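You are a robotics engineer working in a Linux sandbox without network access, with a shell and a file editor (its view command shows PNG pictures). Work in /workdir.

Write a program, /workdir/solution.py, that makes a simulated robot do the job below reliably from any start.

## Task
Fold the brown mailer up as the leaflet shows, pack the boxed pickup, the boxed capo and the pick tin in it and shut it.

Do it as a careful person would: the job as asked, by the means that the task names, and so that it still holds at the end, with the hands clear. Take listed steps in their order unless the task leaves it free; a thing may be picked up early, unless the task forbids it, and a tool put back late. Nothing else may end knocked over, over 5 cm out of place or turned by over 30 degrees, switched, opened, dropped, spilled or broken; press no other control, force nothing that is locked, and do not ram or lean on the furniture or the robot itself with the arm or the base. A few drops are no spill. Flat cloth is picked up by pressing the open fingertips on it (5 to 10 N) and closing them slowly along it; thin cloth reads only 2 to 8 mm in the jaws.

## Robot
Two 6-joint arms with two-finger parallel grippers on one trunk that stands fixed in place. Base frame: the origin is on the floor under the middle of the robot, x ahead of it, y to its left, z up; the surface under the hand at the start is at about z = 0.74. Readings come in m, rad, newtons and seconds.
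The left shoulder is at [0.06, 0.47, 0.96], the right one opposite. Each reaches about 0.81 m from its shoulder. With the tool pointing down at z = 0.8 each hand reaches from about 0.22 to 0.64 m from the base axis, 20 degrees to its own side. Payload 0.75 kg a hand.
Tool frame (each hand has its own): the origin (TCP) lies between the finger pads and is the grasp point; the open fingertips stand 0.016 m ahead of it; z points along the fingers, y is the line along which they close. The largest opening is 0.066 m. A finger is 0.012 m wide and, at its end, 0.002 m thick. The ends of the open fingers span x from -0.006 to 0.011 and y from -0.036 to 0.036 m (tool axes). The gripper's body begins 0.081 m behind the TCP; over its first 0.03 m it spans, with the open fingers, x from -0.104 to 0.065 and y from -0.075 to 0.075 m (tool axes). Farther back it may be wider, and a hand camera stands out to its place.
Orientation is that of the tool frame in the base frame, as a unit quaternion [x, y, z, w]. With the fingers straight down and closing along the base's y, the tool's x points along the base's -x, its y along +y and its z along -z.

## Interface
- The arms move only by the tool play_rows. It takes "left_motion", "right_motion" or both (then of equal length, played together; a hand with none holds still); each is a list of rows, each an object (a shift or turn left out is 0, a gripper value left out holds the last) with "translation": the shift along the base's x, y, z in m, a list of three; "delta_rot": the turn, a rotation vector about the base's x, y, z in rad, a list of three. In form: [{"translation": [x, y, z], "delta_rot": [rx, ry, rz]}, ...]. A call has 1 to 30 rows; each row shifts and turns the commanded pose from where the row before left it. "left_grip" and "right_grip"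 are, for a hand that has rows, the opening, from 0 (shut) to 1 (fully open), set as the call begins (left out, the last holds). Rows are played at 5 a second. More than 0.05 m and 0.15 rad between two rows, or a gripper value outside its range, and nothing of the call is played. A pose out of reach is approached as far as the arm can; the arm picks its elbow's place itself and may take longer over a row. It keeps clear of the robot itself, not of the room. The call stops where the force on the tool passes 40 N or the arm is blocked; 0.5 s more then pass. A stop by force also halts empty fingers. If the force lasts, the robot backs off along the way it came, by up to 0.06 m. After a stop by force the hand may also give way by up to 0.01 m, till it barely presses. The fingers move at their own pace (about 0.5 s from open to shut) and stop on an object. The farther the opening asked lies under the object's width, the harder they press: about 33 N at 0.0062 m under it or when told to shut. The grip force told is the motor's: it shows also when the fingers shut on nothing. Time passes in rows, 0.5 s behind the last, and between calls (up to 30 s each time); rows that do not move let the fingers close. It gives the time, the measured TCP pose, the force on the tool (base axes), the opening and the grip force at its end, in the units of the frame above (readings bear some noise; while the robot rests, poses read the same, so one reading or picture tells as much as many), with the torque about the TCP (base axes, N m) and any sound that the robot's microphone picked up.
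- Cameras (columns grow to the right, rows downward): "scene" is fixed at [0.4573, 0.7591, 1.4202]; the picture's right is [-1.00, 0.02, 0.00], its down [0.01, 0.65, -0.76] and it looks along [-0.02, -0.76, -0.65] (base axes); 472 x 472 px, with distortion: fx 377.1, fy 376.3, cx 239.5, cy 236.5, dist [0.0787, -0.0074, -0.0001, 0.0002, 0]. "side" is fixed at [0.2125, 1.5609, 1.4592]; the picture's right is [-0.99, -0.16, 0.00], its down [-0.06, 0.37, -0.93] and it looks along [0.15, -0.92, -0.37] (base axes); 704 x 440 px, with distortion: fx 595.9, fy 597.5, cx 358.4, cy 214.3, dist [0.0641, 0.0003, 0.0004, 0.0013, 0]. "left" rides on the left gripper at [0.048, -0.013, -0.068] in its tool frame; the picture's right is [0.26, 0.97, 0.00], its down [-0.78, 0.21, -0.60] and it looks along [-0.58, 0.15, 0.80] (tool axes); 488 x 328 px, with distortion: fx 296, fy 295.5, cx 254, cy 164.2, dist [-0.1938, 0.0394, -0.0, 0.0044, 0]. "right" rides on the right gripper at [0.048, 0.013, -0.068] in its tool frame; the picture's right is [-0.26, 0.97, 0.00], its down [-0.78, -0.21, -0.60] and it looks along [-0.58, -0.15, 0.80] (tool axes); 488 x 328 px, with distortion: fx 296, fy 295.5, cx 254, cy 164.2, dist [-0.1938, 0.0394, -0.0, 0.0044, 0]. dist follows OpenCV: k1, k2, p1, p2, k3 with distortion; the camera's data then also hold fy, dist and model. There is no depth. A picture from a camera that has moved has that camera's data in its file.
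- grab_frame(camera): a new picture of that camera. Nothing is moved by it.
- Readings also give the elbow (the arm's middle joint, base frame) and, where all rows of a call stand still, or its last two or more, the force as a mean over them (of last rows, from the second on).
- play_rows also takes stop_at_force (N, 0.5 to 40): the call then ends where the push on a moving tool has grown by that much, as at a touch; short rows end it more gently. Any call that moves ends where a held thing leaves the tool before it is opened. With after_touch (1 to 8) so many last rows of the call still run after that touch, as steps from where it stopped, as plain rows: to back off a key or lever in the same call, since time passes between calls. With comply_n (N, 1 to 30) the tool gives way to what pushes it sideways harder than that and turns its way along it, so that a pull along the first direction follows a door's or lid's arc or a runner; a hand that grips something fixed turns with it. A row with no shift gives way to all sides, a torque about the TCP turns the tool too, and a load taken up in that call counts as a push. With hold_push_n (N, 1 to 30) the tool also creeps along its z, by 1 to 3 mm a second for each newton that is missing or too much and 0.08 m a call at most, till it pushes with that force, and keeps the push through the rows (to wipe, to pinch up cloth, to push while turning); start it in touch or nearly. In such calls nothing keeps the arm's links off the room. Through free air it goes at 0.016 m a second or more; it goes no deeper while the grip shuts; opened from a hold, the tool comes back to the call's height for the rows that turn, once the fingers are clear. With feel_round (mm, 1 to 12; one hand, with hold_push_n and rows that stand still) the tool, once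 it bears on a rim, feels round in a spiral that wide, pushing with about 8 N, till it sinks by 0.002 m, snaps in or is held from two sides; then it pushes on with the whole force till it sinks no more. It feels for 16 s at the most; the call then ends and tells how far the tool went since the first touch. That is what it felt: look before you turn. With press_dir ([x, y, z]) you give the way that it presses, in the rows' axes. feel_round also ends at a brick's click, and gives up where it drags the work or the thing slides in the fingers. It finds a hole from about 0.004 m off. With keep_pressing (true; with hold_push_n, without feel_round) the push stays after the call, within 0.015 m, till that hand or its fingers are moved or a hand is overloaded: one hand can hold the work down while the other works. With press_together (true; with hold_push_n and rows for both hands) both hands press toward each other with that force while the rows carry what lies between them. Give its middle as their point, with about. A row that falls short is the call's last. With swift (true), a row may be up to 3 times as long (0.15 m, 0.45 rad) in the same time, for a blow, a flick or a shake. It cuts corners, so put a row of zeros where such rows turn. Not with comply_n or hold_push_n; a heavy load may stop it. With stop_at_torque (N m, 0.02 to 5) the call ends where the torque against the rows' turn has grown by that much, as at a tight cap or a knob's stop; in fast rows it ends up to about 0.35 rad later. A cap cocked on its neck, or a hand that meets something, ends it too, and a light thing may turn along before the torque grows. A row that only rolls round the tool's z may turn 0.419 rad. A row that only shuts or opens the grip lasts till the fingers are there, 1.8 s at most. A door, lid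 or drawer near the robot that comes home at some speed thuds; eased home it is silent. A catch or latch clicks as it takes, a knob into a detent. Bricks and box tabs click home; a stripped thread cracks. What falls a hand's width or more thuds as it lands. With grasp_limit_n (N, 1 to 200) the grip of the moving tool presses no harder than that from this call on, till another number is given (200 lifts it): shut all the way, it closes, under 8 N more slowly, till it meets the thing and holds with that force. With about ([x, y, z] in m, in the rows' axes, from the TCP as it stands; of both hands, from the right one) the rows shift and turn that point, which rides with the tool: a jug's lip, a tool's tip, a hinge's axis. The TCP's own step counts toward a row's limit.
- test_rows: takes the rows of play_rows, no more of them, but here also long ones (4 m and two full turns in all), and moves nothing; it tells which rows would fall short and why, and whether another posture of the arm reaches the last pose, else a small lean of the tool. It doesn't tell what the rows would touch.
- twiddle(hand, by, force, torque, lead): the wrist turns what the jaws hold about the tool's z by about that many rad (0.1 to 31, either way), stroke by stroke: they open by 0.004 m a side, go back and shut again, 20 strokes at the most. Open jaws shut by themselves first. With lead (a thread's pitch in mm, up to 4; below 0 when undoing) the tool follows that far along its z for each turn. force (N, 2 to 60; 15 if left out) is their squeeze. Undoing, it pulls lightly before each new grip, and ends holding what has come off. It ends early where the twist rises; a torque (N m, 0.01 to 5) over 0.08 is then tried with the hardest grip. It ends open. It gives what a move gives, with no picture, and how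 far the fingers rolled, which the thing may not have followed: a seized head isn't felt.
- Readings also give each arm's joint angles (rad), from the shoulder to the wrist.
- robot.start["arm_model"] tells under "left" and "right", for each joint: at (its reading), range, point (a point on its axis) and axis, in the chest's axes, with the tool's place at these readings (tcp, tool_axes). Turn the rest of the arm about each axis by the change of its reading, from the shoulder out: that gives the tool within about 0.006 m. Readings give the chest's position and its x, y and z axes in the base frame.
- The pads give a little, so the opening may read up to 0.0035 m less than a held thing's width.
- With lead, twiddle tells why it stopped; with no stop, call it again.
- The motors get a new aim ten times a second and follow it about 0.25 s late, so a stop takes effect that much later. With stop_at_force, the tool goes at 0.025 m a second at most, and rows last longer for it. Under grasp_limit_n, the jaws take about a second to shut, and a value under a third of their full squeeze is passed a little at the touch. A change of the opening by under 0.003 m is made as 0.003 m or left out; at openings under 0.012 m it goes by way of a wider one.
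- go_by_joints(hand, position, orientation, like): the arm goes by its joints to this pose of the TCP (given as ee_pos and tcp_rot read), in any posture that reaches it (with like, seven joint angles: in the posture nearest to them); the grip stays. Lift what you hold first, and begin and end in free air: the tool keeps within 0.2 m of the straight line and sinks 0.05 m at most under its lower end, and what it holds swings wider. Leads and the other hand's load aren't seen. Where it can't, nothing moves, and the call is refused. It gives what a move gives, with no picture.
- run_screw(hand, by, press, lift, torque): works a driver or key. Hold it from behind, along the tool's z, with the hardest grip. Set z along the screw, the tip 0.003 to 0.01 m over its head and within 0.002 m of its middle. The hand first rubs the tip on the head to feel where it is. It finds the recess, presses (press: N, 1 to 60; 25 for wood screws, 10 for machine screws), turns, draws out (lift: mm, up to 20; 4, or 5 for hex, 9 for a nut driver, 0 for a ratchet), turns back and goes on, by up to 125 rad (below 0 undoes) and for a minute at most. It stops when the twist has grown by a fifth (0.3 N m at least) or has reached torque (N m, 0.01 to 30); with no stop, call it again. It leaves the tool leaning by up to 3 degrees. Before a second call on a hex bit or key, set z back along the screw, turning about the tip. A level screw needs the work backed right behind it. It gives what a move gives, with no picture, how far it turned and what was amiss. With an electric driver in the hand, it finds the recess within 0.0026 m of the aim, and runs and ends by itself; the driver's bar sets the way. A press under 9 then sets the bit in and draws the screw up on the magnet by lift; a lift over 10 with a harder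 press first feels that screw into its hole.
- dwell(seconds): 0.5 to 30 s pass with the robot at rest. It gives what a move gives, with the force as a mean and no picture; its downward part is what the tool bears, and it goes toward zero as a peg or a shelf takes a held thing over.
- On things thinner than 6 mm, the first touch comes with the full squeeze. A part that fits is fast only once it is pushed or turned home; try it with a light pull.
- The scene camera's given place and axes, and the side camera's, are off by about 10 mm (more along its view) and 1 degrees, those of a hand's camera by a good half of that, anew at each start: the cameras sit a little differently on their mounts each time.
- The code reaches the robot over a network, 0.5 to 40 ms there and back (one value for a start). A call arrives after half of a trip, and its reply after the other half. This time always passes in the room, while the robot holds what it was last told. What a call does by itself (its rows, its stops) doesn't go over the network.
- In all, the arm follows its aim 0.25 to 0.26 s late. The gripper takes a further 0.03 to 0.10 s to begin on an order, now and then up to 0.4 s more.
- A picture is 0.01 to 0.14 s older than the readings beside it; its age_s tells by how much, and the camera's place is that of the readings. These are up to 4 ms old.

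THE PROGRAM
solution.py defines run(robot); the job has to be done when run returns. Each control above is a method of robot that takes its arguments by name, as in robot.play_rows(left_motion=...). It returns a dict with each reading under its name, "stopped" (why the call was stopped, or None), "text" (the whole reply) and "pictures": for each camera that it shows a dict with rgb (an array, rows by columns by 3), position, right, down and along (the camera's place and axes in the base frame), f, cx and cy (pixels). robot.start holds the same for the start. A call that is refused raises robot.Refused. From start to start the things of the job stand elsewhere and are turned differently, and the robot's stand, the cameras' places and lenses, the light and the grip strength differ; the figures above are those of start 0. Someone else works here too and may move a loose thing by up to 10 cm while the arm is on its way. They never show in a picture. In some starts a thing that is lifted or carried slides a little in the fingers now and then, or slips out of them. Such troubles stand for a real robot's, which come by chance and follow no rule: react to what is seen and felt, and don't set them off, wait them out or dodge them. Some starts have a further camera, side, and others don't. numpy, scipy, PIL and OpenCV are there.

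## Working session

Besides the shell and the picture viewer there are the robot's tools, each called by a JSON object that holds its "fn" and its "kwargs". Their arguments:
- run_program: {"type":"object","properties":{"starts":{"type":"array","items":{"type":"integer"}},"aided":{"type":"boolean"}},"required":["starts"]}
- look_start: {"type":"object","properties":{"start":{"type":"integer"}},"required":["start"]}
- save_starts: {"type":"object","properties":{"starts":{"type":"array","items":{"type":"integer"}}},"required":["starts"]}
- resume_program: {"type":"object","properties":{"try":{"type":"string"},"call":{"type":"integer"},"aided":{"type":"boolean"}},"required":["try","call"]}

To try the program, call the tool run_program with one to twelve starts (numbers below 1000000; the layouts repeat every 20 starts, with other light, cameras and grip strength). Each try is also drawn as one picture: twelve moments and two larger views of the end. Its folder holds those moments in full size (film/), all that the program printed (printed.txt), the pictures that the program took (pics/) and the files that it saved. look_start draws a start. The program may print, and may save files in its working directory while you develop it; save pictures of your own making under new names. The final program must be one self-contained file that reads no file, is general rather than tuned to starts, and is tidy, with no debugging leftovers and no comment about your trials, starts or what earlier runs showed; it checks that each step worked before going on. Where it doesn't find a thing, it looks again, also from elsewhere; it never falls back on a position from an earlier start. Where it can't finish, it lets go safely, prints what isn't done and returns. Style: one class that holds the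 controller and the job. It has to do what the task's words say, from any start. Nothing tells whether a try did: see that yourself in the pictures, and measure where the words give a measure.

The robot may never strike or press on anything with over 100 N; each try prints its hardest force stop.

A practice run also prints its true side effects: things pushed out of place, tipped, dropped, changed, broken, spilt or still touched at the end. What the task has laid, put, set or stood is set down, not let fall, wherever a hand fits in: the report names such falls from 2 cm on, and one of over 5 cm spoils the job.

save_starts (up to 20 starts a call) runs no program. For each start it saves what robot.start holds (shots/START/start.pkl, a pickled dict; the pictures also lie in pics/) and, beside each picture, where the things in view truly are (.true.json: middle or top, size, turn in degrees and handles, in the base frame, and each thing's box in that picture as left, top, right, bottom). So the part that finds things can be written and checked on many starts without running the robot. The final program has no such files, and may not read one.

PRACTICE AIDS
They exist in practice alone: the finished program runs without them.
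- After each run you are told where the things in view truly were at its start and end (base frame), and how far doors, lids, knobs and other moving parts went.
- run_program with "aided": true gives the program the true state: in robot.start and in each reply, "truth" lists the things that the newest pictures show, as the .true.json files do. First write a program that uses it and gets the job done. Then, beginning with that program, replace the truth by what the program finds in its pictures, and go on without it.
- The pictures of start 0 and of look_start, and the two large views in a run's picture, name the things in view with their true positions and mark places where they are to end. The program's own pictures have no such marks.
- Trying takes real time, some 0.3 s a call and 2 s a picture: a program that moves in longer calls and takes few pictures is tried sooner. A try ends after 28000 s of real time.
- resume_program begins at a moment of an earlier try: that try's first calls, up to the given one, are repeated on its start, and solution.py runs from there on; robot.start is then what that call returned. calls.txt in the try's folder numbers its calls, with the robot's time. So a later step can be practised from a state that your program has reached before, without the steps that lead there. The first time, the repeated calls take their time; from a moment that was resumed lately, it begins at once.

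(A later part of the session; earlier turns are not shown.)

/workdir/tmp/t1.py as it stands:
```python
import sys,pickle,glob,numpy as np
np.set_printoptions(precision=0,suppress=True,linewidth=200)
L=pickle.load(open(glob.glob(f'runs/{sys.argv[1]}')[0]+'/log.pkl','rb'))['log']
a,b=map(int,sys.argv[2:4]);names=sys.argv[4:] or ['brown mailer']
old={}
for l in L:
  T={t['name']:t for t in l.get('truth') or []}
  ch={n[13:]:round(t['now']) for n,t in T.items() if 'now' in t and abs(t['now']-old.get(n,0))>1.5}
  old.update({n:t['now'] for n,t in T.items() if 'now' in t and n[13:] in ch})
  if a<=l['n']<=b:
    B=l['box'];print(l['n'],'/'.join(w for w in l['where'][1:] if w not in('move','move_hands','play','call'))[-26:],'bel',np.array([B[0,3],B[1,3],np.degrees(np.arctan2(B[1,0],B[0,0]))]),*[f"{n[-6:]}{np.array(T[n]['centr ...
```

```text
truly, parts that move: brown mailer right outer wall turns from 90 (shut) to 0 (open) degrees: 0 at the start, 0 to 90.3 on the way, 89.6 at the end; brown mailer right wall top turns from 90 (shut) to 0 (open) degrees: 0 at the start, 0 to 157.5 on the way, 87.1 at the end; brown mailer right front ear turns from 90 (shut) to 0 (open) degrees: -0 at the start, -29.4 to 147.7 on the way, 89.6 at the end; brown mailer right back ear turns from 90 (shut) to 0 (open) degrees: 0 at the start, 0 to 152.8 on the way, 89.6 at the end; brown mailer right inner wall turns from 90 (shut) to 0 (open) degrees: 0 at the start, -5.3 to 108.6 on the way, 92.3 at the end; brown mailer front wall turns from 90 (shut) to 0 (open) degrees: 0 at the start, 0 to 147.5 on the way, 90.9 at the end; brown mailer back wall turns from 90 (shut) to 0 (open) degrees: -0 at the start, -0.5 to 92.2 on the way, 91.1 at the end; brown mailer right lid wing turns from 90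 (shut) to 0 (open) degrees: 0 at the start, -2.5 to 164.5 on the way, 97.6 at the end
TROUBLE 422 the right top panel stands at 5 degrees ['right_hook', 'fold_up', 'expect']
TROUBLE 1114 the lid does not stay down ['lid']
TROUBLE 1196 the lid does not stay down ['lid']
TROUBLE 1277 the lid does not stay down ['lid']
TROUBLE 1357 the lid does not stay down ['lid']
TROUBLE 1436 the lid does not stay down ['lid']
TROUBLE 1516 the lid does not stay down ['lid']
last done: folding the right wing cpu 78

start 519: the program ran to its end; ended at 1674 s after 1078 calls; force stops 0; side effects: none; picture: runs/073_start519/film.png
truly, at the start (base frame, m): brown mailer middle [0.287, 0.144, 0.741], turned -56.0 degrees; boxed pickup middle [0.311, -0.176, 0.76], turned -110.0 degrees; brown mailer inside top [0.291, 0.146, 0.743], turned -56.0 degrees; boxed capo middle [0.457, -0.227, 0.758], turned -110.0 degrees; pick tin middle [0.384, -0.201, 0.757], turned -110.0 degrees; brown mailer back wall middle [0.367, 0.198, 0.741], turned to -0.0 degrees (shut 90.0, open 0.0); brown mailer right outer wall middle [0.365, 0.03, 0.741], turned to 0.0 degrees (shut 90.0, open 0.0); brown mailer right back ear middle [0.437, 0.092, 0.741], turned to 0.0 degrees (shut 90.0, open 0.0); brown mailer front wall middle [0.208, 0.09, 0.741], turned to 0.0 degrees (shut 90.0, open 0.0); brown mailer right wall top middle [0.386, -0.001, 0.741], turned to 0.0 degrees (shut 90.0, open 0.0); brown mailer right front ear middle [0.281, -0.015, 0.741], turned to -0.0 degrees (shut 90.0, open 0.0); brown mailer lid middle [0.445, 0.251, 0.741], turned to -0.0 degrees (shut 90.0, open 0.0); brown mailer left outer wall middle [0.21, 0.258, 0.741], turned to 0.0 degrees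 (shut 90.0, open 0.0); brown mailer left back ear middle [0.294, 0.303, 0.741], turned to 0.0 degrees (shut 90.0, open 0.0); brown mailer right lid wing middle [0.511, 0.154, 0.741], turned to 0.0 degrees (shut 90.0, open 0.0); red goods board middle [0.382, -0.201, 0.744], turned -110.0 degrees
truly, at the end (base frame, m): brown mailer middle [0.394, 0.123, 0.741], turned -92.0 degrees; boxed pickup middle [0.4, 0.117, 0.754], turned -3.0 degrees; brown mailer inside top [0.398, 0.123, 0.743], turned -92.0 degrees; boxed capo middle [0.398, 0.066, 0.752], turned 177.0 degrees; pick tin middle [0.397, 0.178, 0.751], turned 1.0 degrees; red goods board middle [0.382, -0.201, 0.744], turned -110.0 degrees; brown mailer left wall top middle [0.398, 0.223, 0.811], turned to 81.5 degrees (shut 90.0, open 0.0); brown mailer left front ear middle [0.364, 0.224, 0.775], turned to 89.6 degrees (shut 90.0, open 0.0); brown mailer left outer wall middle [0.398, 0.226, 0.776], turned to 89.7 degrees (shut 90.0, open 0.0); brown mailer left inner wall middle [0.398, 0.219, 0.778], turned to 97.8 degrees (shut 90.0, open 0.0); brown mailer left lid wing middle [0.398, 0.212, 0.783], turned to 96.1 degrees (shut 90.0, open 0.0); brown mailer left back ear middle [0.431, 0.222, 0.774], turned to 89.6 degrees (shut 90.0, open 0.0); orange patch cord middle [0.569, -0.264, 0.752]; orange jack plug middle [0.552, -0.146, 0.756], turned -179.0 degrees; brown mailer lid middle [0.394, 0.123, 0.808], turned to 91.1 degrees (shut 90.0, open 0.0); brown mailer front wall middle [0.332, 0.125, 0.776], turned to 89.2 degrees (shut 90.0, open 0.0)
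truly, parts that move: brown mailer back wall turns from 90 (shut) to 0 (open) degrees: -0 at the start, -0.5 to 92.2 on the way, 91.1 at the end; brown mailer right outer wall turns from 90 (shut) to 0 (open) degrees: 0 at the start, 0 to 90.3 on the way, 89.6 at the end; brown mailer right back ear turns from 90 (shut) to 0 (open) degrees: 0 at the start, 0 to 152.8 on the way, 89.6 at the end; brown mailer front wall turns from 90 (shut) to 0 (open) degrees: 0 at the start, 0 to 149.6 on the way, 89.2 at the end; brown mailer right wall top turns from 90 (shut) to 0 (open) degrees: 0 at the start, 0 to 154.9 on the way, 84.3 at the end; brown mailer right front ear turns from 90 (shut) to 0 (open) degrees: -0 at the start, -39 to 142.7 on the way, 89.5 at the end; brown mailer lid turns from 90 (shut) to 0 (open) degrees: -0 at the start, -2.8 to 91.1 on the way, 91.1 at the end; brown mailer left outer wall turns from 90 (shut) to 0 (open) degrees: 0 at the start, 0 to 90.4 on the way, 89.7 at the end
last done: shutting the lid cpu 59

start 610: the program ran to its end; ended at 1927 s after 1168 calls; force stops 0; side effects: none; picture: runs/073_start610/film.png
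truly, at the start (base frame, m): brown mailer middle [0.364, 0.234, 0.741], turned -77.0 degrees; boxed pickup middle [0.435, -0.225, 0.76], turned 19.0 degrees; brown mailer inside top [0.368, 0.234, 0.743], turned -77.0 degrees; boxed capo middle [0.384, -0.079, 0.758], turned 19.0 degrees; pick tin middle [0.409, -0.152, 0.757], turned 19.0 degrees; red goods board middle [0.41, -0.154, 0.744], turned 19.0 degrees; brown mailer right inner wall middle [0.411, 0.026, 0.741], turned to 0.0 degrees (shut 90.0, open 0.0); brown mailer back wall middle [0.458, 0.255, 0.741], turned to -0.0 degrees (shut 90.0, open 0.0); brown mailer right wall top middle [0.402, 0.062, 0.741], turned to 0.0 degrees (shut 90.0, open 0.0); brown mailer right front ear middle [0.299, 0.088, 0.741], turned to -0.0 degrees (shut 90.0, open 0.0); brown mailer left back ear middle [0.428, 0.379, 0.741], turned to 0.0 degrees (shut 90.0, open 0.0); brown mailer left outer wall middle [0.334, 0.368, 0.741], turned to 0.0 degrees (shut 90.0, open 0.0); brown mailer right outer wall middle [0.394, 0.099, 0.741], turned to 0.0 degrees (shut 90.0, open 0.0); brown mailer front wall middle [0.27, 0.213, 0.741], turned to 0.0 degrees (shut 90.0, open 0.0); brown mailer lid middle [0.55, 0.275, 0.741], turned to -0.0 degrees (shut 90.0, open 0.0); brown mailer left wall top middle [0.325, 0.405, 0.741], turned to 0.0 degrees (shut 90.0, open 0.0)
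truly, at the end (base frame, m): brown mailer middle [0.38, 0.132, 0.741], turned -89.0 degrees; boxed pickup middle [0.381, 0.123, 0.754], turned -179.0 degrees; brown mailer inside top [0.384, 0.132, 0.743], turned -89.0 degrees; boxed capo middle [0.38, 0.073, 0.752], turned -179.0 degrees; pick tin middle [0.375, 0.186, 0.751], turned 180.0 degrees; brown mailer left wall top middle [0.379, 0.232, 0.811], turned to 81.7 degrees (shut 90.0, open 0.0); brown mailer left outer wall middle [0.379, 0.235, 0.776], turned to 89.7 degrees (shut 90.0, open 0.0); brown mailer left front ear middle [0.345, 0.232, 0.775], turned to 89.6 degrees (shut 90.0, open 0.0); red goods board middle [0.41, -0.154, 0.744], turned 19.0 degrees; brown mailer left inner wall middle [0.379, 0.228, 0.777], turned to 97.6 degrees (shut 90.0, open 0.0); brown mailer left lid wing middle [0.38, 0.221, 0.783], turned to 97.0 degrees (shut 90.0, open 0.0); brown mailer left back ear middle [0.412, 0.232, 0.774], turned to 89.6 degrees (shut 90.0, open 0.0); brown mailer lid middle [0.38, 0.132, 0.808], turned to 91.1 degrees (shut 90.0, open 0.0); brown mailer front wall middle [0.318, 0.131, 0.776], turned to 89.2 degrees (shut 90.0, open 0.0); brown mailer tuck flap middle [0.321, 0.131, 0.775], turned to 88.5 degrees (shut 90.0, open 0.0); brown mailer back wall middle [0.441, 0.133, 0.776], turned to 91.1 degrees (shut 90.0, open 0.0)
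truly, parts that move: brown mailer right inner wall turns from 90 (shut) to 0 (open) degrees: 0 at the start, 0 to 110.4 on the way, 92.7 at the end; brown mailer back wall turns from 90 (shut) to 0 (open) degrees: -0 at the start, -0.5 to 92.2 on the way, 91.1 at the end; brown mailer right wall top turns from 90 (shut) to 0 (open) degrees: 0 at the start, 0 to 152.7 on the way, 86.9 at the end; brown mailer right front ear turns from 90 (shut) to 0 (open) degrees: -0 at the start, -32 to 146.6 on the way, 89.5 at the end; brown mailer left back ear turns from 90 (shut) to 0 (open) degrees: 0 at the start, 0 to 151.3 on the way, 89.6 at the end; brown mailer left outer wall turns from 90 (shut) to 0 (open) degrees: 0 at the start, -0.5 to 90.4 on the way, 89.7 at the end; brown mailer right outer wall turns from 90 (shut) to 0 (open) degrees: 0 at the start, 0 to 90.3 on the way, 89.6 at the end; brown mailer front wall turns from 90 (shut) to 0 (open) degrees: 0 at the start, 0 to 148 on the way, 89.2 at the end
TROUBLE 740 injected ['left_side', 'roll', 'latch']
WRONG 764 False {'left top': 111} {'left top': 74} [2. 1. 0.]
WRONG 773 False {'left top': 111} {'left top': 68} [2. 1. 0.]
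last done: shutting the lid cpu 102

start 707: the program ran to its end; ended at 1641 s after 1046 calls; force stops 0; side effects: none; picture: runs/073_start707/film.png
truly, at the start (base frame, m): brown mailer middle [0.291, 0.181, 0.741], turned -77.0 degrees; boxed pickup middle [0.328, -0.203, 0.76], turned -51.0 degrees; brown mailer inside top [0.295, 0.182, 0.743], turned -77.0 degrees; boxed capo middle [0.449, -0.107, 0.758], turned -51.0 degrees; pick tin middle [0.389, -0.155, 0.757], turned -51.0 degrees; red goods board middle [0.387, -0.156, 0.744], turned -51.0 degrees; brown mailer right inner wall middle [0.34, -0.027, 0.741], turned to 0.0 degrees (shut 90.0, open 0.0); brown mailer right wall top middle [0.331, 0.009, 0.741], turned to 0.0 degrees (shut 90.0, open 0.0); brown mailer right outer wall middle [0.322, 0.046, 0.741], turned to 0.0 degrees (shut 90.0, open 0.0); brown mailer back wall middle [0.384, 0.203, 0.741], turned to -0.0 degrees (shut 90.0, open 0.0); brown mailer front wall middle [0.197, 0.159, 0.741], turned to 0.0 degrees (shut 90.0, open 0.0); brown mailer right front ear middle [0.228, 0.035, 0.741], turned to -0.0 degrees (shut 90.0, open 0.0); brown mailer right back ear middle [0.412, 0.078, 0.741], turned to 0.0 degrees (shut 90.0, open 0.0); orange jack plug middle [0.552, -0.146, 0.756], turned -179.0 degrees; brown mailer left outer wall middle [0.259, 0.315, 0.741], turned to 0.0 degrees (shut 90.0, open 0.0); brown mailer left back ear middle [0.354, 0.327, 0.741], turned to 0.0 degrees (shut 90.0, open 0.0)
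truly, at the end (base frame, m): brown mailer middle [0.394, 0.134, 0.741], turned -91.0 degrees; boxed pickup middle [0.396, 0.13, 0.754], turned 176.0 degrees; brown mailer inside top [0.398, 0.134, 0.743], turned -91.0 degrees; boxed capo middle [0.395, 0.076, 0.752], turned 178.0 degrees; pick tin middle [0.394, 0.188, 0.751], turned -178.0 degrees; brown mailer left wall top middle [0.395, 0.234, 0.811], turned to 81.7 degrees (shut 90.0, open 0.0); red goods board middle [0.386, -0.157, 0.744], turned -51.0 degrees; brown mailer left front ear middle [0.361, 0.235, 0.775], turned to 89.6 degrees (shut 90.0, open 0.0); brown mailer left outer wall middle [0.395, 0.237, 0.776], turned to 89.7 degrees (shut 90.0, open 0.0); brown mailer left inner wall middle [0.395, 0.23, 0.777], turned to 97.6 degrees (shut 90.0, open 0.0); brown mailer left lid wing middle [0.396, 0.223, 0.782], turned to 95.7 degrees (shut 90.0, open 0.0); brown mailer left back ear middle [0.428, 0.234, 0.774], turned to 89.6 degrees (shut 90.0, open 0.0); orange patch cord middle [0.569, -0.264, 0.752]; orange jack plug middle [0.552, -0.146, 0.756], turned -179.0 degrees; brown mailer lid middle [0.394, 0.134, 0.808], turned to 91.1 degrees (shut 90.0, open 0.0); orange jack plug middle [0.586, -0.146, 0.756], turned -180.0 degrees
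truly, parts that move: brown mailer right inner wall turns from 90 (shut) to 0 (open) degrees: 0 at the start, -1 to 110.5 on the way, 93 at the end; brown mailer right wall top turns from 90 (shut) to 0 (open) degrees: 0 at the start, 0 to 155.8 on the way, 86.4 at the end; brown mailer right outer wall turns from 90 (shut) to 0 (open) degrees: 0 at the start, 0 to 90.2 on the way, 89.6 at the end; brown mailer back wall turns from 90 (shut) to 0 (open) degrees: -0 at the start, -0.5 to 92.2 on the way, 91.1 at the end; brown mailer front wall turns from 90 (shut) to 0 (open) degrees: 0 at the start, 0 to 146.5 on the way, 89.2 at the end; brown mailer right front ear turns from 90 (shut) to 0 (open) degrees: -0 at the start, -27.8 to 147.6 on the way, 89.5 at the end; brown mailer right back ear turns from 90 (shut) to 0 (open) degrees: 0 at the start, 0 to 151.3 on the way, 89.5 at the end; brown mailer left outer wall turns from 90 (shut) to 0 (open) degrees: 0 at the start, 0 to 90.4 on the way, 89.7 at the end
last done: shutting the lid cpu 55

start 700: the program ran to its end; ended at 2467 s after 2046 calls; force stops 1, the hardest at 40 N; side effects: none; picture: runs/073_start700/film.png
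truly, at the start (base frame, m): brown mailer middle [0.358, 0.155, 0.741], turned -122.0 degrees; boxed pickup middle [0.353, -0.239, 0.76], turned -81.0 degrees; brown mailer inside top [0.361, 0.153, 0.743], turned -122.0 degrees; boxed capo middle [0.505, -0.215, 0.758], turned -81.0 degrees; pick tin middle [0.429, -0.227, 0.757], turned -81.0 degrees; red goods board middle [0.427, -0.228, 0.744], turned -81.0 degrees; brown mailer right outer wall middle [0.284, 0.038, 0.741], turned to 0.0 degrees (shut 90.0, open 0.0); brown mailer right back ear middle [0.369, -0.004, 0.741], turned to 0.0 degrees (shut 90.0, open 0.0); brown mailer back wall middle [0.439, 0.103, 0.741], turned to -0.0 degrees (shut 90.0, open 0.0); brown mailer right wall top middle [0.264, 0.006, 0.741], turned to 0.0 degrees (shut 90.0, open 0.0); brown mailer right lid wing middle [0.456, -0.047, 0.741], turned to 0.0 degrees (shut 90.0, open 0.0); brown mailer right front ear middle [0.209, 0.098, 0.741], turned to -0.0 degrees (shut 90.0, open 0.0); brown mailer front wall middle [0.277, 0.206, 0.741], turned to 0.0 degrees (shut 90.0, open 0.0); brown mailer right inner wall middle [0.244, -0.025, 0.741], turned to 0.0 degrees (shut 90.0, open 0.0); brown mailer lid middle [0.519, 0.053, 0.741], turned to -0.0 degrees (shut 90.0, open 0.0); brown mailer left outer wall middle [0.431, 0.271, 0.741], turned to 0.0 degrees (shut 90.0, open 0.0)
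truly, at the end (base frame, m): brown mailer middle [0.393, 0.128, 0.741], turned -92.0 degrees; boxed pickup middle [0.395, 0.131, 0.754], turned 177.0 degrees; brown mailer inside top [0.397, 0.128, 0.743], turned -92.0 degrees; boxed capo middle [0.393, 0.068, 0.752], turned 177.0 degrees; pick tin middle [0.404, 0.177, 0.751], turned 180.0 degrees; brown mailer left wall top middle [0.398, 0.284, 0.79], turned to 34.3 degrees (shut 90.0, open 0.0); brown mailer left inner wall middle [0.397, 0.254, 0.807], turned to 81.3 degrees (shut 90.0, open 0.0); red goods board middle [0.426, -0.228, 0.744], turned -81.0 degrees; brown mailer left outer wall middle [0.397, 0.257, 0.764], turned to 40.5 degrees (shut 90.0, open 0.0); brown mailer left front ear middle [0.361, 0.23, 0.775], turned to 87.4 degrees (shut 90.0, open 0.0); brown mailer left lid wing middle [0.396, 0.216, 0.783], turned to 96.9 degrees (shut 90.0, open 0.0); brown mailer left back ear middle [0.429, 0.227, 0.774], turned to 89.3 degrees (shut 90.0, open 0.0); brown mailer lid middle [0.393, 0.128, 0.808], turned to 91.1 degrees (shut 90.0, open 0.0); brown mailer front wall middle [0.331, 0.13, 0.776], turned to 89.2 degrees (shut 90.0, open 0.0); brown mailer tuck flap middle [0.334, 0.13, 0.775], turned to 88.5 degrees (shut 90.0, open 0.0); brown mailer right wall top middle [0.389, 0.028, 0.811], turned to 88.7 degrees (shut 90.0, open 0.0)
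truly, parts that move: brown mailer right outer wall turns from 90 (shut) to 0 (open) degrees: 0 at the start, 0 to 90.3 on the way, 89.6 at the end; brown mailer right back ear turns from 90 (shut) to 0 (open) degrees: 0 at the start, 0 to 156 on the way, 89.5 at the end; brown mailer back wall turns from 90 (shut) to 0 (open) degrees: -0 at the start, -2.5 to 92.2 on the way, 91.1 at the end; brown mailer right wall top turns from 90 (shut) to 0 (open) degrees: 0 at the start, 0 to 156.5 on the way, 88.7 at the end; brown mailer right lid wing turns from 90 (shut) to 0 (open) degrees: 0 at the start, -2.4 to 164.3 on the way, 96.8 at the end; brown mailer right front ear turns from 90 (shut) to 0 (open) degrees: -0 at the start, -26.1 to 150.6 on the way, 89.5 at the end; brown mailer front wall turns from 90 (shut) to 0 (open) degrees: 0 at the start, 0 to 145.9 on the way, 89.2 at the end; brown mailer right inner wall turns from 90 (shut) to 0 (open) degrees: 0 at the start, -1.6 to 111.8 on the way, 91.4 at the end
TROUBLE 351 the arm was stopped: stopped in row 9 (left hand): the force on the tool passed its limit at 40 N (the readings are from after the stop); the commanded pose is now the measured one ['left_hook', 'fold_up', 'fold_flat', 'push_over']
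WRONG 529 False {} {} [-9. -1. -0.]
TROUBLE 1177 the inner wall did not come home ['left_side', 'roll', 'latch', 'latch']
WRONG 1193 False {'left top': 116} {'left top': 53} [0. 0. 0.]
WRONG 1205 False {'left top': 116} {'left top': 53} [ 1.  1. -0.]
WRONG 1680 False {'left outer': 52, 'left top': 34} {'left outer': 90, 'left top': 82} [ 1. -1. -1.]
WRONG 1694 False {'left outer': 52, 'left top': 34} {'left outer': 90, 'left top': 82} [ 2.  1. -0.]
WRONG 1727 False {'left outer': 52, 'left top': 34} {'left outer': 90, 'left top': 82} [1. 1. 0.]
WRONG 1782 False {'left outer': 50, 'left top': 34} {'left outer': 90, 'left top': 82} [ 3.  1. -1.]
WRONG 1829 False {'left outer': 49, 'left top': 34} {'left outer': 90, 'left top': 82} [1. 0. 0.]
WRONG 1849 False {'left outer': 43, 'left top': 33} {'left outer': 90, 'left top': 82} [ 6. -1.  0.]
WRONG 1864 False {'left outer': 43, 'left top': 33} {'left outer': 90, 'left top': 82} [ 1. 44. -0.]
WRONG 1871 False {'left outer': 43, 'left top': 33} {'left outer': 90, 'left top': 82} [ 1.  0. -0.]
WRONG 1878 False {'left outer': 43, 'left top': 33} {'left outer': 90, 'left top': 82} [ 3. 45. -0.]
TROUBLE 1878 the mailer does not come along ['tuck_flap', 'bring_by_wall', 'bring']
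WRONG 1894 False {'left outer': 44, 'left top': 33} {'left outer': 90, 'left top': 82} [ 1. -1.  0.]
WRONG 1898 False {'left outer': 44, 'left top': 33} {'left outer': 90, 'left top': 82} [1. 1. 0.]
WRONG 1910 False {'left outer': 44, 'left top': 33} {'left outer': 90, 'left top': 82} [-0. -1.  0.]
WRONG 1963 False {'left outer': 43, 'left top': 34} {'left outer': 90, 'left top': 82} [ 0. -0.  1.]
WRONG 1996 False {'left outer': 43, 'left top': 34} {'left outer': 90, 'left top': 82} [ 2. -3.  1.]
last done: shutting the lid cpu 75

start 701: the program ran to its end; ended at 1822 s after 1168 calls; force stops 0; side effects: none; picture: runs/073_start701/film.png
truly, at the start (base frame, m): brown mailer middle [0.333, 0.091, 0.741], turned -62.0 degrees; boxed pickup middle [0.267, -0.246, 0.76], turned -84.0 degrees; brown mailer inside top [0.336, 0.093, 0.743], turned -62.0 degrees; boxed capo middle [0.42, -0.232, 0.758], turned -84.0 degrees; pick tin middle [0.344, -0.239, 0.757], turned -84.0 degrees; red goods board middle [0.342, -0.239, 0.744], turned -84.0 degrees; brown mailer right outer wall middle [0.397, -0.031, 0.741], turned to 0.0 degrees (shut 90.0, open 0.0); brown mailer front wall middle [0.248, 0.046, 0.741], turned to 0.0 degrees (shut 90.0, open 0.0); brown mailer back wall middle [0.418, 0.135, 0.741], turned to -0.0 degrees (shut 90.0, open 0.0); brown mailer right front ear middle [0.308, -0.066, 0.741], turned to -0.0 degrees (shut 90.0, open 0.0); brown mailer right wall top middle [0.415, -0.065, 0.741], turned to 0.0 degrees (shut 90.0, open 0.0); brown mailer right back ear middle [0.476, 0.022, 0.741], turned to 0.0 degrees (shut 90.0, open 0.0); brown mailer right inner wall middle [0.432, -0.098, 0.741], turned to 0.0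 degrees (shut 90.0, open 0.0); brown mailer left outer wall middle [0.268, 0.213, 0.741], turned to 0.0 degrees (shut 90.0, open 0.0); brown mailer left front ear middle [0.189, 0.159, 0.741], turned to -0.0 degrees (shut 90.0, open 0.0); brown mailer lid middle [0.501, 0.179, 0.741], turned to -0.0 degrees (shut 90.0, open 0.0)
truly, at the end (base frame, m): brown mailer middle [0.385, 0.129, 0.741], turned -91.0 degrees; boxed pickup middle [0.39, 0.119, 0.754], turned -178.0 degrees; brown mailer inside top [0.389, 0.129, 0.743], turned -91.0 degrees; boxed capo middle [0.39, 0.071, 0.752], turned -1.0 degrees; pick tin middle [0.388, 0.183, 0.751], turned 180.0 degrees; red goods board middle [0.342, -0.239, 0.744], turned -84.0 degrees; brown mailer left wall top middle [0.387, 0.229, 0.811], turned to 81.9 degrees (shut 90.0, open 0.0); brown mailer left outer wall middle [0.388, 0.232, 0.776], turned to 89.7 degrees (shut 90.0, open 0.0); brown mailer left front ear middle [0.353, 0.23, 0.775], turned to 89.6 degrees (shut 90.0, open 0.0); brown mailer left inner wall middle [0.387, 0.225, 0.777], turned to 97.5 degrees (shut 90.0, open 0.0); brown mailer left lid wing middle [0.388, 0.217, 0.783], turned to 97.2 degrees (shut 90.0, open 0.0); brown mailer left back ear middle [0.421, 0.228, 0.774], turned to 89.6 degrees (shut 90.0, open 0.0); brown mailer lid middle [0.385, 0.129, 0.808], turned to 91.1 degrees (shut 90.0, open 0.0); brown mailer front wall middle [0.323, 0.13, 0.776], turned to 89.2 degrees (shut 90.0, open 0.0); brown mailer tuck flap middle [0.326, 0.13, 0.775], turned to 88.5 degrees (shut 90.0, open 0.0); orange jack plug middle [0.602, -0.196, 0.756], turned -179.0 degrees
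truly, parts that move: brown mailer right outer wall turns from 90 (shut) to 0 (open) degrees: 0 at the start, 0 to 90.3 on the way, 89.6 at the end; brown mailer front wall turns from 90 (shut) to 0 (open) degrees: 0 at the start, 0 to 149.8 on the way, 89.2 at the end; brown mailer back wall turns from 90 (shut) to 0 (open) degrees: -0 at the start, -0.5 to 92.2 on the way, 91.1 at the end; brown mailer right front ear turns from 90 (shut) to 0 (open) degrees: -0 at the start, -39.5 to 145.8 on the way, 89.5 at the end; brown mailer right wall top turns from 90 (shut) to 0 (open) degrees: 0 at the start, 0 to 155.6 on the way, 84.8 at the end; brown mailer right back ear turns from 90 (shut) to 0 (open) degrees: 0 at the start, 0 to 154 on the way, 89.6 at the end; brown mailer right inner wall turns from 90 (shut) to 0 (open) degrees: 0 at the start, -0.7 to 109.3 on the way, 94.6 at the end; brown mailer left outer wall turns from 90 (shut) to 0 (open) degrees: 0 at the start, 0 to 90.4 on the way, 89.7 at the end
TROUBLE 843 the boxed capo is no longer there ['pack', 'pick']
TROUBLE 891 something is in the way beside the boxed capo ['pack', 'pick']
last done: shutting the lid cpu 61

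start 703: the program ran to its end; ended at 1796 s after 1135 calls; force stops 0; side effects: none; picture: runs/073_start703/film.png
truly, at the start (base frame, m): brown mailer middle [0.265, 0.304, 0.741], turned -64.0 degrees; boxed pickup middle [0.254, -0.122, 0.76], turned -75.0 degrees; brown mailer inside top [0.268, 0.306, 0.743], turned -64.0 degrees; boxed capo middle [0.403, -0.082, 0.758], turned -75.0 degrees; pick tin middle [0.329, -0.102, 0.757], turned -75.0 degrees; brown mailer back wall middle [0.351, 0.346, 0.741], turned to -0.0 degrees (shut 90.0, open 0.0); brown mailer lid middle [0.436, 0.387, 0.741], turned to -0.0 degrees (shut 90.0, open 0.0); brown mailer left back ear middle [0.295, 0.46, 0.741], turned to 0.0 degrees (shut 90.0, open 0.0); brown mailer left lid wing middle [0.385, 0.493, 0.741], turned to 0.0 degrees (shut 90.0, open 0.0); brown mailer tuck flap middle [0.518, 0.426, 0.741], turned to -0.0 degrees (shut 90.0, open 0.0); brown mailer right lid wing middle [0.488, 0.281, 0.741], turned to 0.0 degrees (shut 90.0, open 0.0); brown mailer right back ear middle [0.405, 0.23, 0.741], turned to 0.0 degrees (shut 90.0, open 0.0); brown mailer left outer wall middle [0.205, 0.428, 0.741], turned to 0.0 degrees (shut 90.0, open 0.0); red goods board middle [0.327, -0.102, 0.744], turned -75.0 degrees; brown mailer left wall top middle [0.188, 0.462, 0.741], turned to 0.0 degrees (shut 90.0, open 0.0); brown mailer right outer wall middle [0.325, 0.18, 0.741], turned to 0.0 degrees (shut 90.0, open 0.0)
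truly, at the end (base frame, m): brown mailer middle [0.391, 0.12, 0.741], turned -91.0 degrees; boxed pickup middle [0.395, 0.113, 0.754], turned 178.0 degrees; brown mailer inside top [0.395, 0.12, 0.743], turned -91.0 degrees; boxed capo middle [0.398, 0.062, 0.752], turned 178.0 degrees; pick tin middle [0.393, 0.175, 0.751], turned -179.0 degrees; brown mailer left wall top middle [0.393, 0.22, 0.811], turned to 80.8 degrees (shut 90.0, open 0.0); brown mailer left front ear middle [0.359, 0.221, 0.775], turned to 89.6 degrees (shut 90.0, open 0.0); brown mailer left outer wall middle [0.393, 0.224, 0.776], turned to 89.7 degrees (shut 90.0, open 0.0); brown mailer left inner wall middle [0.393, 0.217, 0.778], turned to 98.6 degrees (shut 90.0, open 0.0); brown mailer left lid wing middle [0.394, 0.209, 0.783], turned to 96.4 degrees (shut 90.0, open 0.0); brown mailer left back ear middle [0.426, 0.22, 0.774], turned to 89.6 degrees (shut 90.0, open 0.0); red goods board middle [0.328, -0.116, 0.744], turned -79.0 degrees; orange patch cord middle [0.569, -0.214, 0.752]; brown mailer lid middle [0.391, 0.12, 0.808], turned to 91.1 degrees (shut 90.0, open 0.0); brown mailer front wall middle [0.329, 0.121, 0.776], turned to 89.2 degrees (shut 90.0, open 0.0); brown mailer tuck flap middle [0.332, 0.121, 0.775], turned to 88.5 degrees (shut 90.0, open 0.0)
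truly, parts that move: brown mailer back wall turns from 90 (shut) to 0 (open) degrees: -0 at the start, -0.5 to 92.2 on the way, 91.1 at the end; brown mailer lid turns from 90 (shut) to 0 (open) degrees: -0 at the start, -2.8 to 91.1 on the way, 91.1 at the end; brown mailer left back ear turns from 90 (shut) to 0 (open) degrees: 0 at the start, 0 to 156.1 on the way, 89.6 at the end; brown mailer left lid wing turns from 90 (shut) to 0 (open) degrees: 0 at the start, 0 to 162.5 on the way, 96.4 at the end; brown mailer tuck flap turns from 90 (shut) to 0 (open) degrees: -0 at the start, -1.4 to 110.1 on the way, 88.5 at the end; brown mailer right lid wing turns from 90 (shut) to 0 (open) degrees: 0 at the start, -2.5 to 161.8 on the way, 96.2 at the end; brown mailer right back ear turns from 90 (shut) to 0 (open) degrees: 0 at the start, 0 to 152.6 on the way, 89.5 at the end; brown mailer left outer wall turns from 90 (shut) to 0 (open) degrees: 0 at the start, -0.1 to 90.4 on the way, 89.7 at the end
last done: shutting the lid cpu 57

start 708: the program ran to its end; ended at 1827 s after 1197 calls; force stops 0; side effects: none; picture: runs/073_start708/film.png
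truly, at the start (base frame, m): brown mailer middle [0.367, 0.207, 0.741], turned -71.0 degrees; boxed pickup middle [0.457, -0.231, 0.76], turned 65.0 degrees; brown mailer inside top [0.371, 0.208, 0.743], turned -71.0 degrees; boxed capo middle [0.317, -0.166, 0.758], turned 65.0 degrees; pick tin middle [0.387, -0.199, 0.757], turned 65.0 degrees; red goods board middle [0.389, -0.2, 0.744], turned 65.0 degrees; brown mailer right inner wall middle [0.437, 0.006, 0.741], turned to 0.0 degrees (shut 90.0, open 0.0); brown mailer right front ear middle [0.32, 0.056, 0.741], turned to -0.0 degrees (shut 90.0, open 0.0); brown mailer right wall top middle [0.425, 0.041, 0.741], turned to 0.0 degrees (shut 90.0, open 0.0); brown mailer front wall middle [0.277, 0.176, 0.741], turned to 0.0 degrees (shut 90.0, open 0.0); brown mailer right outer wall middle [0.413, 0.077, 0.741], turned to 0.0 degrees (shut 90.0, open 0.0); brown mailer left front ear middle [0.236, 0.297, 0.741], turned to -0.0 degrees (shut 90.0, open 0.0); brown mailer back wall middle [0.458, 0.239, 0.741], turned to -0.0 degrees (shut 90.0, open 0.0); brown mailer left outer wall middle [0.322, 0.338, 0.741], turned to 0.0 degrees (shut 90.0, open 0.0); brown mailer right back ear middle [0.499, 0.118, 0.741], turned to 0.0 degrees (shut 90.0, open 0.0); brown mailer left wall top middle [0.31, 0.373, 0.741], turned to 0.0 degrees (shut 90.0, open 0.0)
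truly, at the end (base frame, m): brown mailer middle [0.391, 0.131, 0.741], turned -91.0 degrees; boxed pickup middle [0.386, 0.138, 0.754], turned 178.0 degrees; brown mailer inside top [0.395, 0.131, 0.743], turned -91.0 degrees; boxed capo middle [0.386, 0.074, 0.752], turned 178.0 degrees; pick tin middle [0.378, 0.185, 0.751], turned -180.0 degrees; red goods board middle [0.389, -0.2, 0.744], turned 65.0 degrees; brown mailer left wall top middle [0.392, 0.231, 0.811], turned to 82.3 degrees (shut 90.0, open 0.0); brown mailer left outer wall middle [0.392, 0.235, 0.776], turned to 89.6 degrees (shut 90.0, open 0.0); brown mailer left front ear middle [0.358, 0.232, 0.775], turned to 89.6 degrees (shut 90.0, open 0.0); brown mailer left inner wall middle [0.392, 0.227, 0.777], turned to 97.0 degrees (shut 90.0, open 0.0); brown mailer left lid wing middle [0.393, 0.22, 0.782], turned to 95.9 degrees (shut 90.0, open 0.0); brown mailer left back ear middle [0.425, 0.231, 0.774], turned to 89.6 degrees (shut 90.0, open 0.0); brown mailer lid middle [0.391, 0.131, 0.808], turned to 91.1 degrees (shut 90.0, open 0.0); brown mailer front wall middle [0.329, 0.132, 0.776], turned to 89.2 degrees (shut 90.0, open 0.0); brown mailer tuck flap middle [0.332, 0.132, 0.775], turned to 88.5 degrees (shut 90.0, open 0.0); brown mailer back wall middle [0.451, 0.13, 0.776], turned to 91.1 degrees (shut 90.0, open 0.0)
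truly, parts that move: brown mailer right inner wall turns from 90 (shut) to 0 (open) degrees: 0 at the start, -0.6 to 110.4 on the way, 94 at the end; brown mailer right front ear turns from 90 (shut) to 0 (open) degrees: -0 at the start, -25.6 to 150.3 on the way, 89.5 at the end; brown mailer right wall top turns from 90 (shut) to 0 (open) degrees: 0 at the start, -0.8 to 151.2 on the way, 85.4 at the end; brown mailer front wall turns from 90 (shut) to 0 (open) degrees: 0 at the start, 0 to 145.7 on the way, 89.2 at the end; brown mailer right outer wall turns from 90 (shut) to 0 (open) degrees: 0 at the start, 0 to 90.1 on the way, 89.6 at the end; brown mailer left front ear turns from 90 (shut) to 0 (open) degrees: -0 at the start, -25.6 to 144 on the way, 89.6 at the end; brown mailer back wall turns from 90 (shut) to 0 (open) degrees: -0 at the start, -0.5 to 92.2 on the way, 91.1 at the end; brown mailer left outer wall turns from 90 (shut) to 0 (open) degrees: 0 at the start, -0.1 to 90.4 on the way, 89.6 at the end
TROUBLE 440 the right top panel stands at 1 degrees ['right_hook', 'fold_up', 'expect']
last done: shutting the lid cpu 62

start 712: the program ran to its end; ended at 1705 s after 1073 calls; force stops 0; side effects: none; picture: runs/073_start712/film.png
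truly, at the start (base frame, m): brown mailer middle [0.276, 0.172, 0.741], turned -61.0 degrees; boxed pickup middle [0.307, -0.162, 0.76], turned -164.0 degrees; brown mailer inside top [0.28, 0.174, 0.743], turned -61.0 degrees; boxed capo middle [0.349, -0.31, 0.758], turned -164.0 degrees; pick tin middle [0.328, -0.236, 0.757], turned -164.0 degrees; orange patch cord middle [0.569, -0.314, 0.752]; orange jack plug middle [0.552, -0.196, 0.756], turned -179.0 degrees; orange jack plug middle [0.586, -0.196, 0.756], turned -180.0 degrees; red goods board middle [0.327, -0.234, 0.744], turned -164.0 degrees; blue patch cord middle [0.643, -0.314, 0.752]; blue jack plug middle [0.626, -0.196, 0.756], turned -2.0 degrees; blue jack plug middle [0.66, -0.196, 0.756], turned -179.0 degrees; teal lead board middle [0.68, -0.275, 0.744], turned -90.0 degrees; pink jack plug middle [0.7, -0.196, 0.756], turned -2.0 degrees; pink patch cord middle [0.717, -0.314, 0.752]; brown mailer right front ear middle [0.255, 0.015, 0.741], turned to -0.0 degrees (shut 90.0, open 0.0)
truly, at the end (base frame, m): brown mailer middle [0.384, 0.13, 0.741], turned -88.0 degrees; boxed pickup middle [0.391, 0.124, 0.754], turned 4.0 degrees; brown mailer inside top [0.388, 0.131, 0.743], turned -88.0 degrees; boxed capo middle [0.387, 0.074, 0.752], turned 1.0 degrees; pick tin middle [0.386, 0.186, 0.751], turned 2.0 degrees; red goods board middle [0.327, -0.234, 0.744], turned -164.0 degrees; brown mailer left wall top middle [0.381, 0.231, 0.811], turned to 80.9 degrees (shut 90.0, open 0.0); brown mailer left outer wall middle [0.381, 0.234, 0.776], turned to 89.7 degrees (shut 90.0, open 0.0); brown mailer left inner wall middle [0.381, 0.227, 0.778], turned to 98.4 degrees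 (shut 90.0, open 0.0); brown mailer left lid wing middle [0.382, 0.219, 0.783], turned to 98.8 degrees (shut 90.0, open 0.0); brown mailer left back ear middle [0.414, 0.232, 0.774], turned to 89.6 degrees (shut 90.0, open 0.0); orange jack plug middle [0.552, -0.196, 0.756], turned -179.0 degrees; orange patch cord middle [0.569, -0.314, 0.752]; brown mailer lid middle [0.385, 0.131, 0.808], turned to 91.1 degrees (shut 90.0, open 0.0); orange jack plug middle [0.586, -0.196, 0.756], turned -180.0 degrees; brown mailer front wall middle [0.323, 0.128, 0.776], turned to 89.3 degrees (shut 90.0, open 0.0)
truly, parts that move: brown mailer right front ear turns from 90 (shut) to 0 (open) degrees: -0 at the start, -27.9 to 146.4 on the way, 89.5 at the end; brown mailer left back ear turns from 90 (shut) to 0 (open) degrees: 0 at the start, 0 to 152 on the way, 89.6 at the end; brown mailer back wall turns from 90 (shut) to 0 (open) degrees: -0 at the start, -0.5 to 92.2 on the way, 91.1 at the end; brown mailer left lid wing turns from 90 (shut) to 0 (open) degrees: 0 at the start, 0 to 166.2 on the way, 98.8 at the end; brown mailer lid turns from 90 (shut) to 0 (open) degrees: -0 at the start, -3 to 91.1 on the way, 91.1 at the end; brown mailer left outer wall turns from 90 (shut) to 0 (open) degrees: 0 at the start, -0.1 to 90.4 on the way, 89.7 at the end; brown mailer left wall top turns from 90 (shut) to 0 (open) degrees: 0 at the start, 0 to 156.5 on the way, 80.9 at the end; brown mailer left inner wall turns from 90 (shut) to 0 (open) degrees: 0 at the start, -1.8 to 109.9 on the way, 98.4 at the end
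last done: shutting the lid cpu 56

start 717: the program ran to its end; ended at 1653 s after 1041 calls; force stops 0; side effects: none; picture: runs/073_start717/film.png
truly, at the start (base frame, m): brown mailer middle [0.344, 0.147, 0.741], turned -72.0 degrees; boxed pickup middle [0.454, -0.25, 0.76], turned 92.0 degrees; brown mailer inside top [0.348, 0.148, 0.743], turned -72.0 degrees; boxed capo middle [0.3, -0.256, 0.758], turned 92.0 degrees; pick tin middle [0.377, -0.253, 0.757], turned 92.0 degrees; red goods board middle [0.379, -0.253, 0.744], turned 92.0 degrees; brown mailer right inner wall middle [0.411, -0.056, 0.741], turned to 0.0 degrees (shut 90.0, open 0.0); brown mailer right wall top middle [0.399, -0.02, 0.741], turned to 0.0 degrees (shut 90.0, open 0.0); brown mailer right front ear middle [0.294, -0.004, 0.741], turned to -0.0 degrees (shut 90.0, open 0.0); brown mailer front wall middle [0.253, 0.117, 0.741], turned to 0.0 degrees (shut 90.0, open 0.0); brown mailer right outer wall middle [0.387, 0.016, 0.741], turned to 0.0 degrees (shut 90.0, open 0.0); orange jack plug middle [0.602, -0.246, 0.756], turned -179.0 degrees; orange jack plug middle [0.636, -0.246, 0.756], turned -180.0 degrees; brown mailer left front ear middle [0.214, 0.238, 0.741], turned to -0.0 degrees (shut 90.0, open 0.0); brown mailer back wall middle [0.435, 0.177, 0.741], turned to -0.0 degrees (shut 90.0, open 0.0); brown mailer right back ear middle [0.474, 0.055, 0.741], turned to 0.0 degrees (shut 90.0, open 0.0)
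truly, at the end (base frame, m): brown mailer middle [0.397, 0.129, 0.741], turned -91.0 degrees; boxed pickup middle [0.405, 0.122, 0.754], turned 0.0 degrees; brown mailer inside top [0.401, 0.129, 0.743], turned -91.0 degrees; boxed capo middle [0.401, 0.071, 0.752], turned -2.0 degrees; pick tin middle [0.395, 0.183, 0.751], turned -179.0 degrees; red goods board middle [0.38, -0.252, 0.744], turned 92.0 degrees; brown mailer left wall top middle [0.398, 0.229, 0.811], turned to 81.8 degrees (shut 90.0, open 0.0); brown mailer left outer wall middle [0.398, 0.233, 0.776], turned to 89.7 degrees (shut 90.0, open 0.0); brown mailer left front ear middle [0.364, 0.23, 0.775], turned to 89.6 degrees (shut 90.0, open 0.0); brown mailer left inner wall middle [0.398, 0.226, 0.777], turned to 97.5 degrees (shut 90.0, open 0.0); brown mailer left lid wing middle [0.399, 0.218, 0.783], turned to 97.7 degrees (shut 90.0, open 0.0); brown mailer left back ear middle [0.431, 0.229, 0.774], turned to 89.6 degrees (shut 90.0, open 0.0); brown mailer lid middle [0.397, 0.129, 0.808], turned to 91.1 degrees (shut 90.0, open 0.0); orange jack plug middle [0.602, -0.246, 0.756], turned -179.0 degrees; brown mailer front wall middle [0.335, 0.13, 0.776], turned to 89.2 degrees (shut 90.0, open 0.0); brown mailer tuck flap middle [0.338, 0.13, 0.775], turned to 88.5 degrees (shut 90.0, open 0.0)
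truly, parts that move: brown mailer right inner wall turns from 90 (shut) to 0 (open) degrees: 0 at the start, 0 to 110.4 on the way, 94.4 at the end; brown mailer right wall top turns from 90 (shut) to 0 (open) degrees: 0 at the start, 0 to 150.9 on the way, 85 at the end; brown mailer right front ear turns from 90 (shut) to 0 (open) degrees: -0 at the start, -27.9 to 146 on the way, 89.5 at the end; brown mailer front wall turns from 90 (shut) to 0 (open) degrees: 0 at the start, 0 to 147.1 on the way, 89.2 at the end; brown mailer right outer wall turns from 90 (shut) to 0 (open) degrees: 0 at the start, 0 to 90.3 on the way, 89.6 at the end; brown mailer left front ear turns from 90 (shut) to 0 (open) degrees: -0 at the start, -27.9 to 141 on the way, 89.6 at the end; brown mailer back wall turns from 90 (shut) to 0 (open) degrees: -0 at the start, -0.5 to 92.2 on the way, 91.1 at the end; brown mailer right back ear turns from 90 (shut) to 0 (open) degrees: 0 at the start, 0 to 151.7 on the way, 89.6 at the end
last done: shutting the lid cpu 55
```

```bash
cd /workdir; awk '/^CHECK 2 /{f=1} f{print} /^CHECK 3 /{exit}' runs/073_start700/out.txt | cut -c1-170; python tmp/t1.py 073_start700 344 356 | cut -c1-220; echo; awk '/^CHECK 16 /{f=1} f' runs/073_start605/out.txt | cut -c1-120 | sed -n 22,42p;  for r in runs/073_start*; do echo -n "${r: -3} "; grep -E "^CHECK 4 " $r/out.txt | tr ' ' '\n' | grep -E "^[LR][TI]=" | tr '\n' ' ';  grep -B8 -E "^CHECK [34] " $r/out.txt | grep -E " up:" | sed 's/.*box//; s/ w.*e\[/ e[/' | tr '\n' ' '; echo; done
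```

```text
CHECK 2 277 t=443 [ 287.  207. -109.] RBE=94 LBE=90
282 pinch: box[-4. -2. -1.] LBE=93 w1.9 e[-4. -1.  1.]
290 look r1 197:0.95 e[-0.5 -0.2  0.3] d1.2 
298 look l1 138:0.96 e[ 0.1 -0.2  0.4] d1.6 
314 look l1 152:0.87 e[-1.1 -1.7  0.7] d1.3 
    slid0.9 10:4/49/3.6 18:8/49/2.9 26:11/49/3.0 33:16/49/2.8 38:22/49/2.1
347 caught: box[ 0.  1. -1.] LT=4 LBE=90 w65.6 e[-1. -1.  2.]
Trouble in creasing the left side wall: the arm was stopped: stopped in row 9 (left hand): the force on the tool passed its limit at 40 N (the readings are from after the
TROUBLE 351 the arm was stopped: stopped in row 9 (left hand): the force on the tool passed its limit at 40 N (the readings are from after the stop); the commanded pose i
354 trouble: box[ 3.  3. -2.] LT=6 LI=20 w57.0 e[0. 0. 0.] w0.0 e[0. 0. 0.]
369 look l1 111:1.00 e[ 0.7 -0.1  0.3] d1.1 LT=24(6)~1
383 look l1 187:0.87 e[-0.4 -0.4  0.6] d1.3 LT=25(6)~1
389 up: box[-0.  0. -1.] LO=10 LT=21 LI=48 w54.3 e[-4.  0. -1.]
391 top: box[-0.  0. -1.] LO=-0 LI=154 w54.0 e[-2.  0. -1.]
394 free: box[-0.  0. -1.] LT=9 LI=91 w54.0 e[ 1. -0. -1.]
398 look l1 164:0.74 e[1.7 7.1 0.5] d1.2 LT=99(9)~1
CHECK 3 401 t=633 [290. 220. -94.] RBE=93 LT=9 LI=91 LBE=90
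344 ge/lift_edge/close_lightly bel [289. 223. -93.] mailer[280. 225. 741.] -92.0 t0 w48.6/0.0 [ 34. -27.  -3.] {'left inner wall': 17, 'left wall top': 22, 'left outer wall': 1}
345 _flat/catch_edge/lift_edge bel [289. 223. -93.] mailer[280. 225. 741.] -92.0 t0 w65.6/0.0 [ 15. -19.  -5.] {'left inner wall': 1, 'left wall top': 4}
346 _flat/catch_edge/lift_edge bel [289. 223. -93.] mailer[280. 225. 741.] -92.0 t0 w65.6/0.0 [-15.  28. -12.] 
347 /catch_edge/lift_edge/peek bel [289. 223. -93.] mailer[280. 225. 741.] -92.0 t0 w0.0/0.0 [0] 
348 eft_hook/fold_up/fold_flat bel [289. 223. -93.] mailer[280. 225. 741.] -92.0 t0 w53.7/0.0 [-17.  29.   3.] 
349 eft_hook/fold_up/fold_flat bel [289. 223. -93.] mailer[280. 225. 741.] -92.0 t0 w53.7/0.0 [ -7.  28. -16.] 
350 old_up/fold_flat/push_over bel [289. 223. -93.] mailer[281. 224. 741.] -92.0 t0 w56.4/0.0 [ 64. -21.  19.] {'left inner wall': 25, 'left wall top': 16}
351 old_up/fold_flat/push_over bel [289. 223. -93.] mailer[282. 222. 742.] -93.0 t0 w57.0/0.0 [ -7. -10.   8.] {'left inner wall': 20, 'left wall top': 6}
352 troubled/peek bel [289. 223. -93.] mailer[282. 222. 742.] -93.0 t0 w0.0/0.0 [0] 
353 troubled/peek bel [289. 223. -93.] mailer[282. 222. 742.] -93.0 t0 w0.0/0.0 [0] 
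354 troubled/peek bel [289. 223. -93.] mailer[282. 222. 742.] -93.0 t0 w0.0/0.0 [0] 
355 clear_hands/wait bel [289. 223. -93.] mailer[282. 222. 742.] -93.0 t0 w57.0/0.0 [-6. -7.  9.] 
356 clear_hands/let_go bel [289. 223. -93.] mailer[282. 222. 742.] -93.0 t0 w65.9/0.0 [ -5. -34.  12.] 

1131 look l1 142:0.94 e[-3.6 -1.5 -0.8] d1.4 
1137 look l1 150:0.99 e[-3.7 -1.3 -0.5] d1.1 L=57(55)~0
1142 pinch: box[-1.  3.  1.] T=56 w1.9 e[0. 2. 1.]
1144 bent back: box[-1.  4. -0.] B=88 L=-32 w1.9 e[2. 1. 4.]
1149 reopened: box[-3.  3.  1.] L=2 w24.8 e[ 0. -2. -1.]
1154 look l1 251:0.98 e[-0.8 -2.3 -0.1] d1.3 L=2(2)~0
1158 2,56,62: box[-2.  1.  0.] T=57 w62.0 e[-1.  0.  3.]
1160 5,82,62: box[-2.  1.  0.] L=6 T=78 w62.0 e[-1.  1.  4.]
1162 10,99,56: box[-2.  1.  0.] L=11 T=95 w56.1 e[-1.  0.  4.]
1164 18,103,46: box[-1.  1.  0.] L=20 T=99 w46.5 e[-1. -1.  3.]
1167 30,108,40: box[-1.  4. -1.] L=35 T=102 w38.7 e[ 0. -2.  1.]
1169 42,111,40: box[-1.  7. -1.] L=47 w38.7 e[1. 0. 2.]
1171 55,112,40: box[ 0.  9. -1.] L=60 T=98 w38.7 e[ 2. -1.  1.]
1173 68,112,40: box[ 0. 13. -2.] L=75 T=86 w38.4 e[ 0. -2. -2.]
1175 73: box[ 1. 16. -2.] T=71 w46.5 e[ 2. -0.  0.]
1177 78: box[ 1. 16. -2.] L=78 T=63 w55.8 e[1. 3. 1.]
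1179 84: box[ 1. 16. -2.] L=84 w65.7 e[1. 3. 0.]
1181 91: box[ 1. 16. -2.] L=87 T=49 w65.4 e[2. 5. 5.]
1183 pressed: box[ 1. 16. -2.] T=43 w66.0 e[1. 4. 4.]
1187 free: box[ 0. 15. -2.] L=61 T=51 w65.7 e[-2. -0. -1.]
1196 look l2 218:0.96 e[-5.8 -4.5 -0.6] d0.0 L=57(55)~0 T=50(51)~0
511 LT=91 LI=9 RT=92 [-0.  2. -0.] LO=12 LT=45 LI=19 e[-3.  2. -1.] [-8.  3.  2.] RO=9 RT=49 RI=12 e[ 4.  3. -3.] 
519 RT=91 LT=91 LI=9 RI=10 [ 2.  2. -2.] LO=9 LT=45 LI=22 e[-3.  1. -1.] [-5.  2.  1.] RO=10 RT=44 RI=22 e[ 2.  4. -1.] 
605 RT=92 LT=91 LI=8 [ 1.  1. -1.] LO=12 LT=45 LI=20 e[-1.  2. -1.] [-5.  2.  2.] RO=10 RT=49 RI=12 e[ 5.  3. -1.] 
610 RI=10 RT=90 LT=91 LI=8 [ 3.  1. -2.] LO=10 LT=45 LI=20 e[-4. -1. -0.] [-5.  2.  1.] RI=24 RT=42 RO=9 e[ 3.  3. -0.] 
614 RT=91 RI=11 LT=92 LI=3 [-3.  5. -0.] LT=57 LI=14 LO=8 e[-3.  1.  1.] [-6.  2.  2.] RO=7 RT=43 RI=24 e[ 4.  2. -1.] 
700 RT=92 RI=5 LT=9 LI=90 [-0.  0. -1.] LO=10 LT=21 LI=48 e[-4.  0. -1.] [0. 1. 1.] RO=14 RT=44 RI=16 e[ 3.  3. -2.] 
701 RT=91 RI=7 LT=91 LI=9 [ 2.  2. -2.] LO=13 LT=42 LI=21 e[-4.  1. -0.] [-7. -1.  1.] RO=13 RT=42 RI=18 e[ 3.  3. -0.] 
703 LT=91 RT=91 RI=6 LI=8 [ 1.  1. -1.] LO=11 LT=48 LI=18 e[-3.  2. -2.] [-2.  1.  1.] RO=10 RT=49 RI=17 e[2. 1. 0.] 
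707 RI=6 RT=92 LT=91 LI=6 [ 2.  2. -0.] LO=10 LT=50 LI=16 e[-3.  0. -1.] [-4.  3.  2.] RI=17 RT=48 RO=10 e[2. 4. 0.] 
708 RI=14 RT=88 LT=90 LI=6 [ 1.  1. -1.] LO=10 LT=47 LI=17 e[-5. -0.  1.] [-4.  3.  3.] RI=30 RT=33 RO=9 e[ 4.  5. -4.] 
712 LT=92 LI=6 RT=91 RI=9 [ 3.  3. -2.] LO=12 LT=47 LI=17 e[-3.  1.  1.] [-9.  5.  1.] RO=9 RT=41 RI=21 e[ 4.  4. -1.] 
717 RI=10 RT=88 LT=92 LI=7 [ 1.  0. -1.] LO=8 LT=54 LI=17 e[-2.  3.  1.] [-8.  4.  1.] RI=22 RT=42 RO=9 e[2. 4. 1.] 
```

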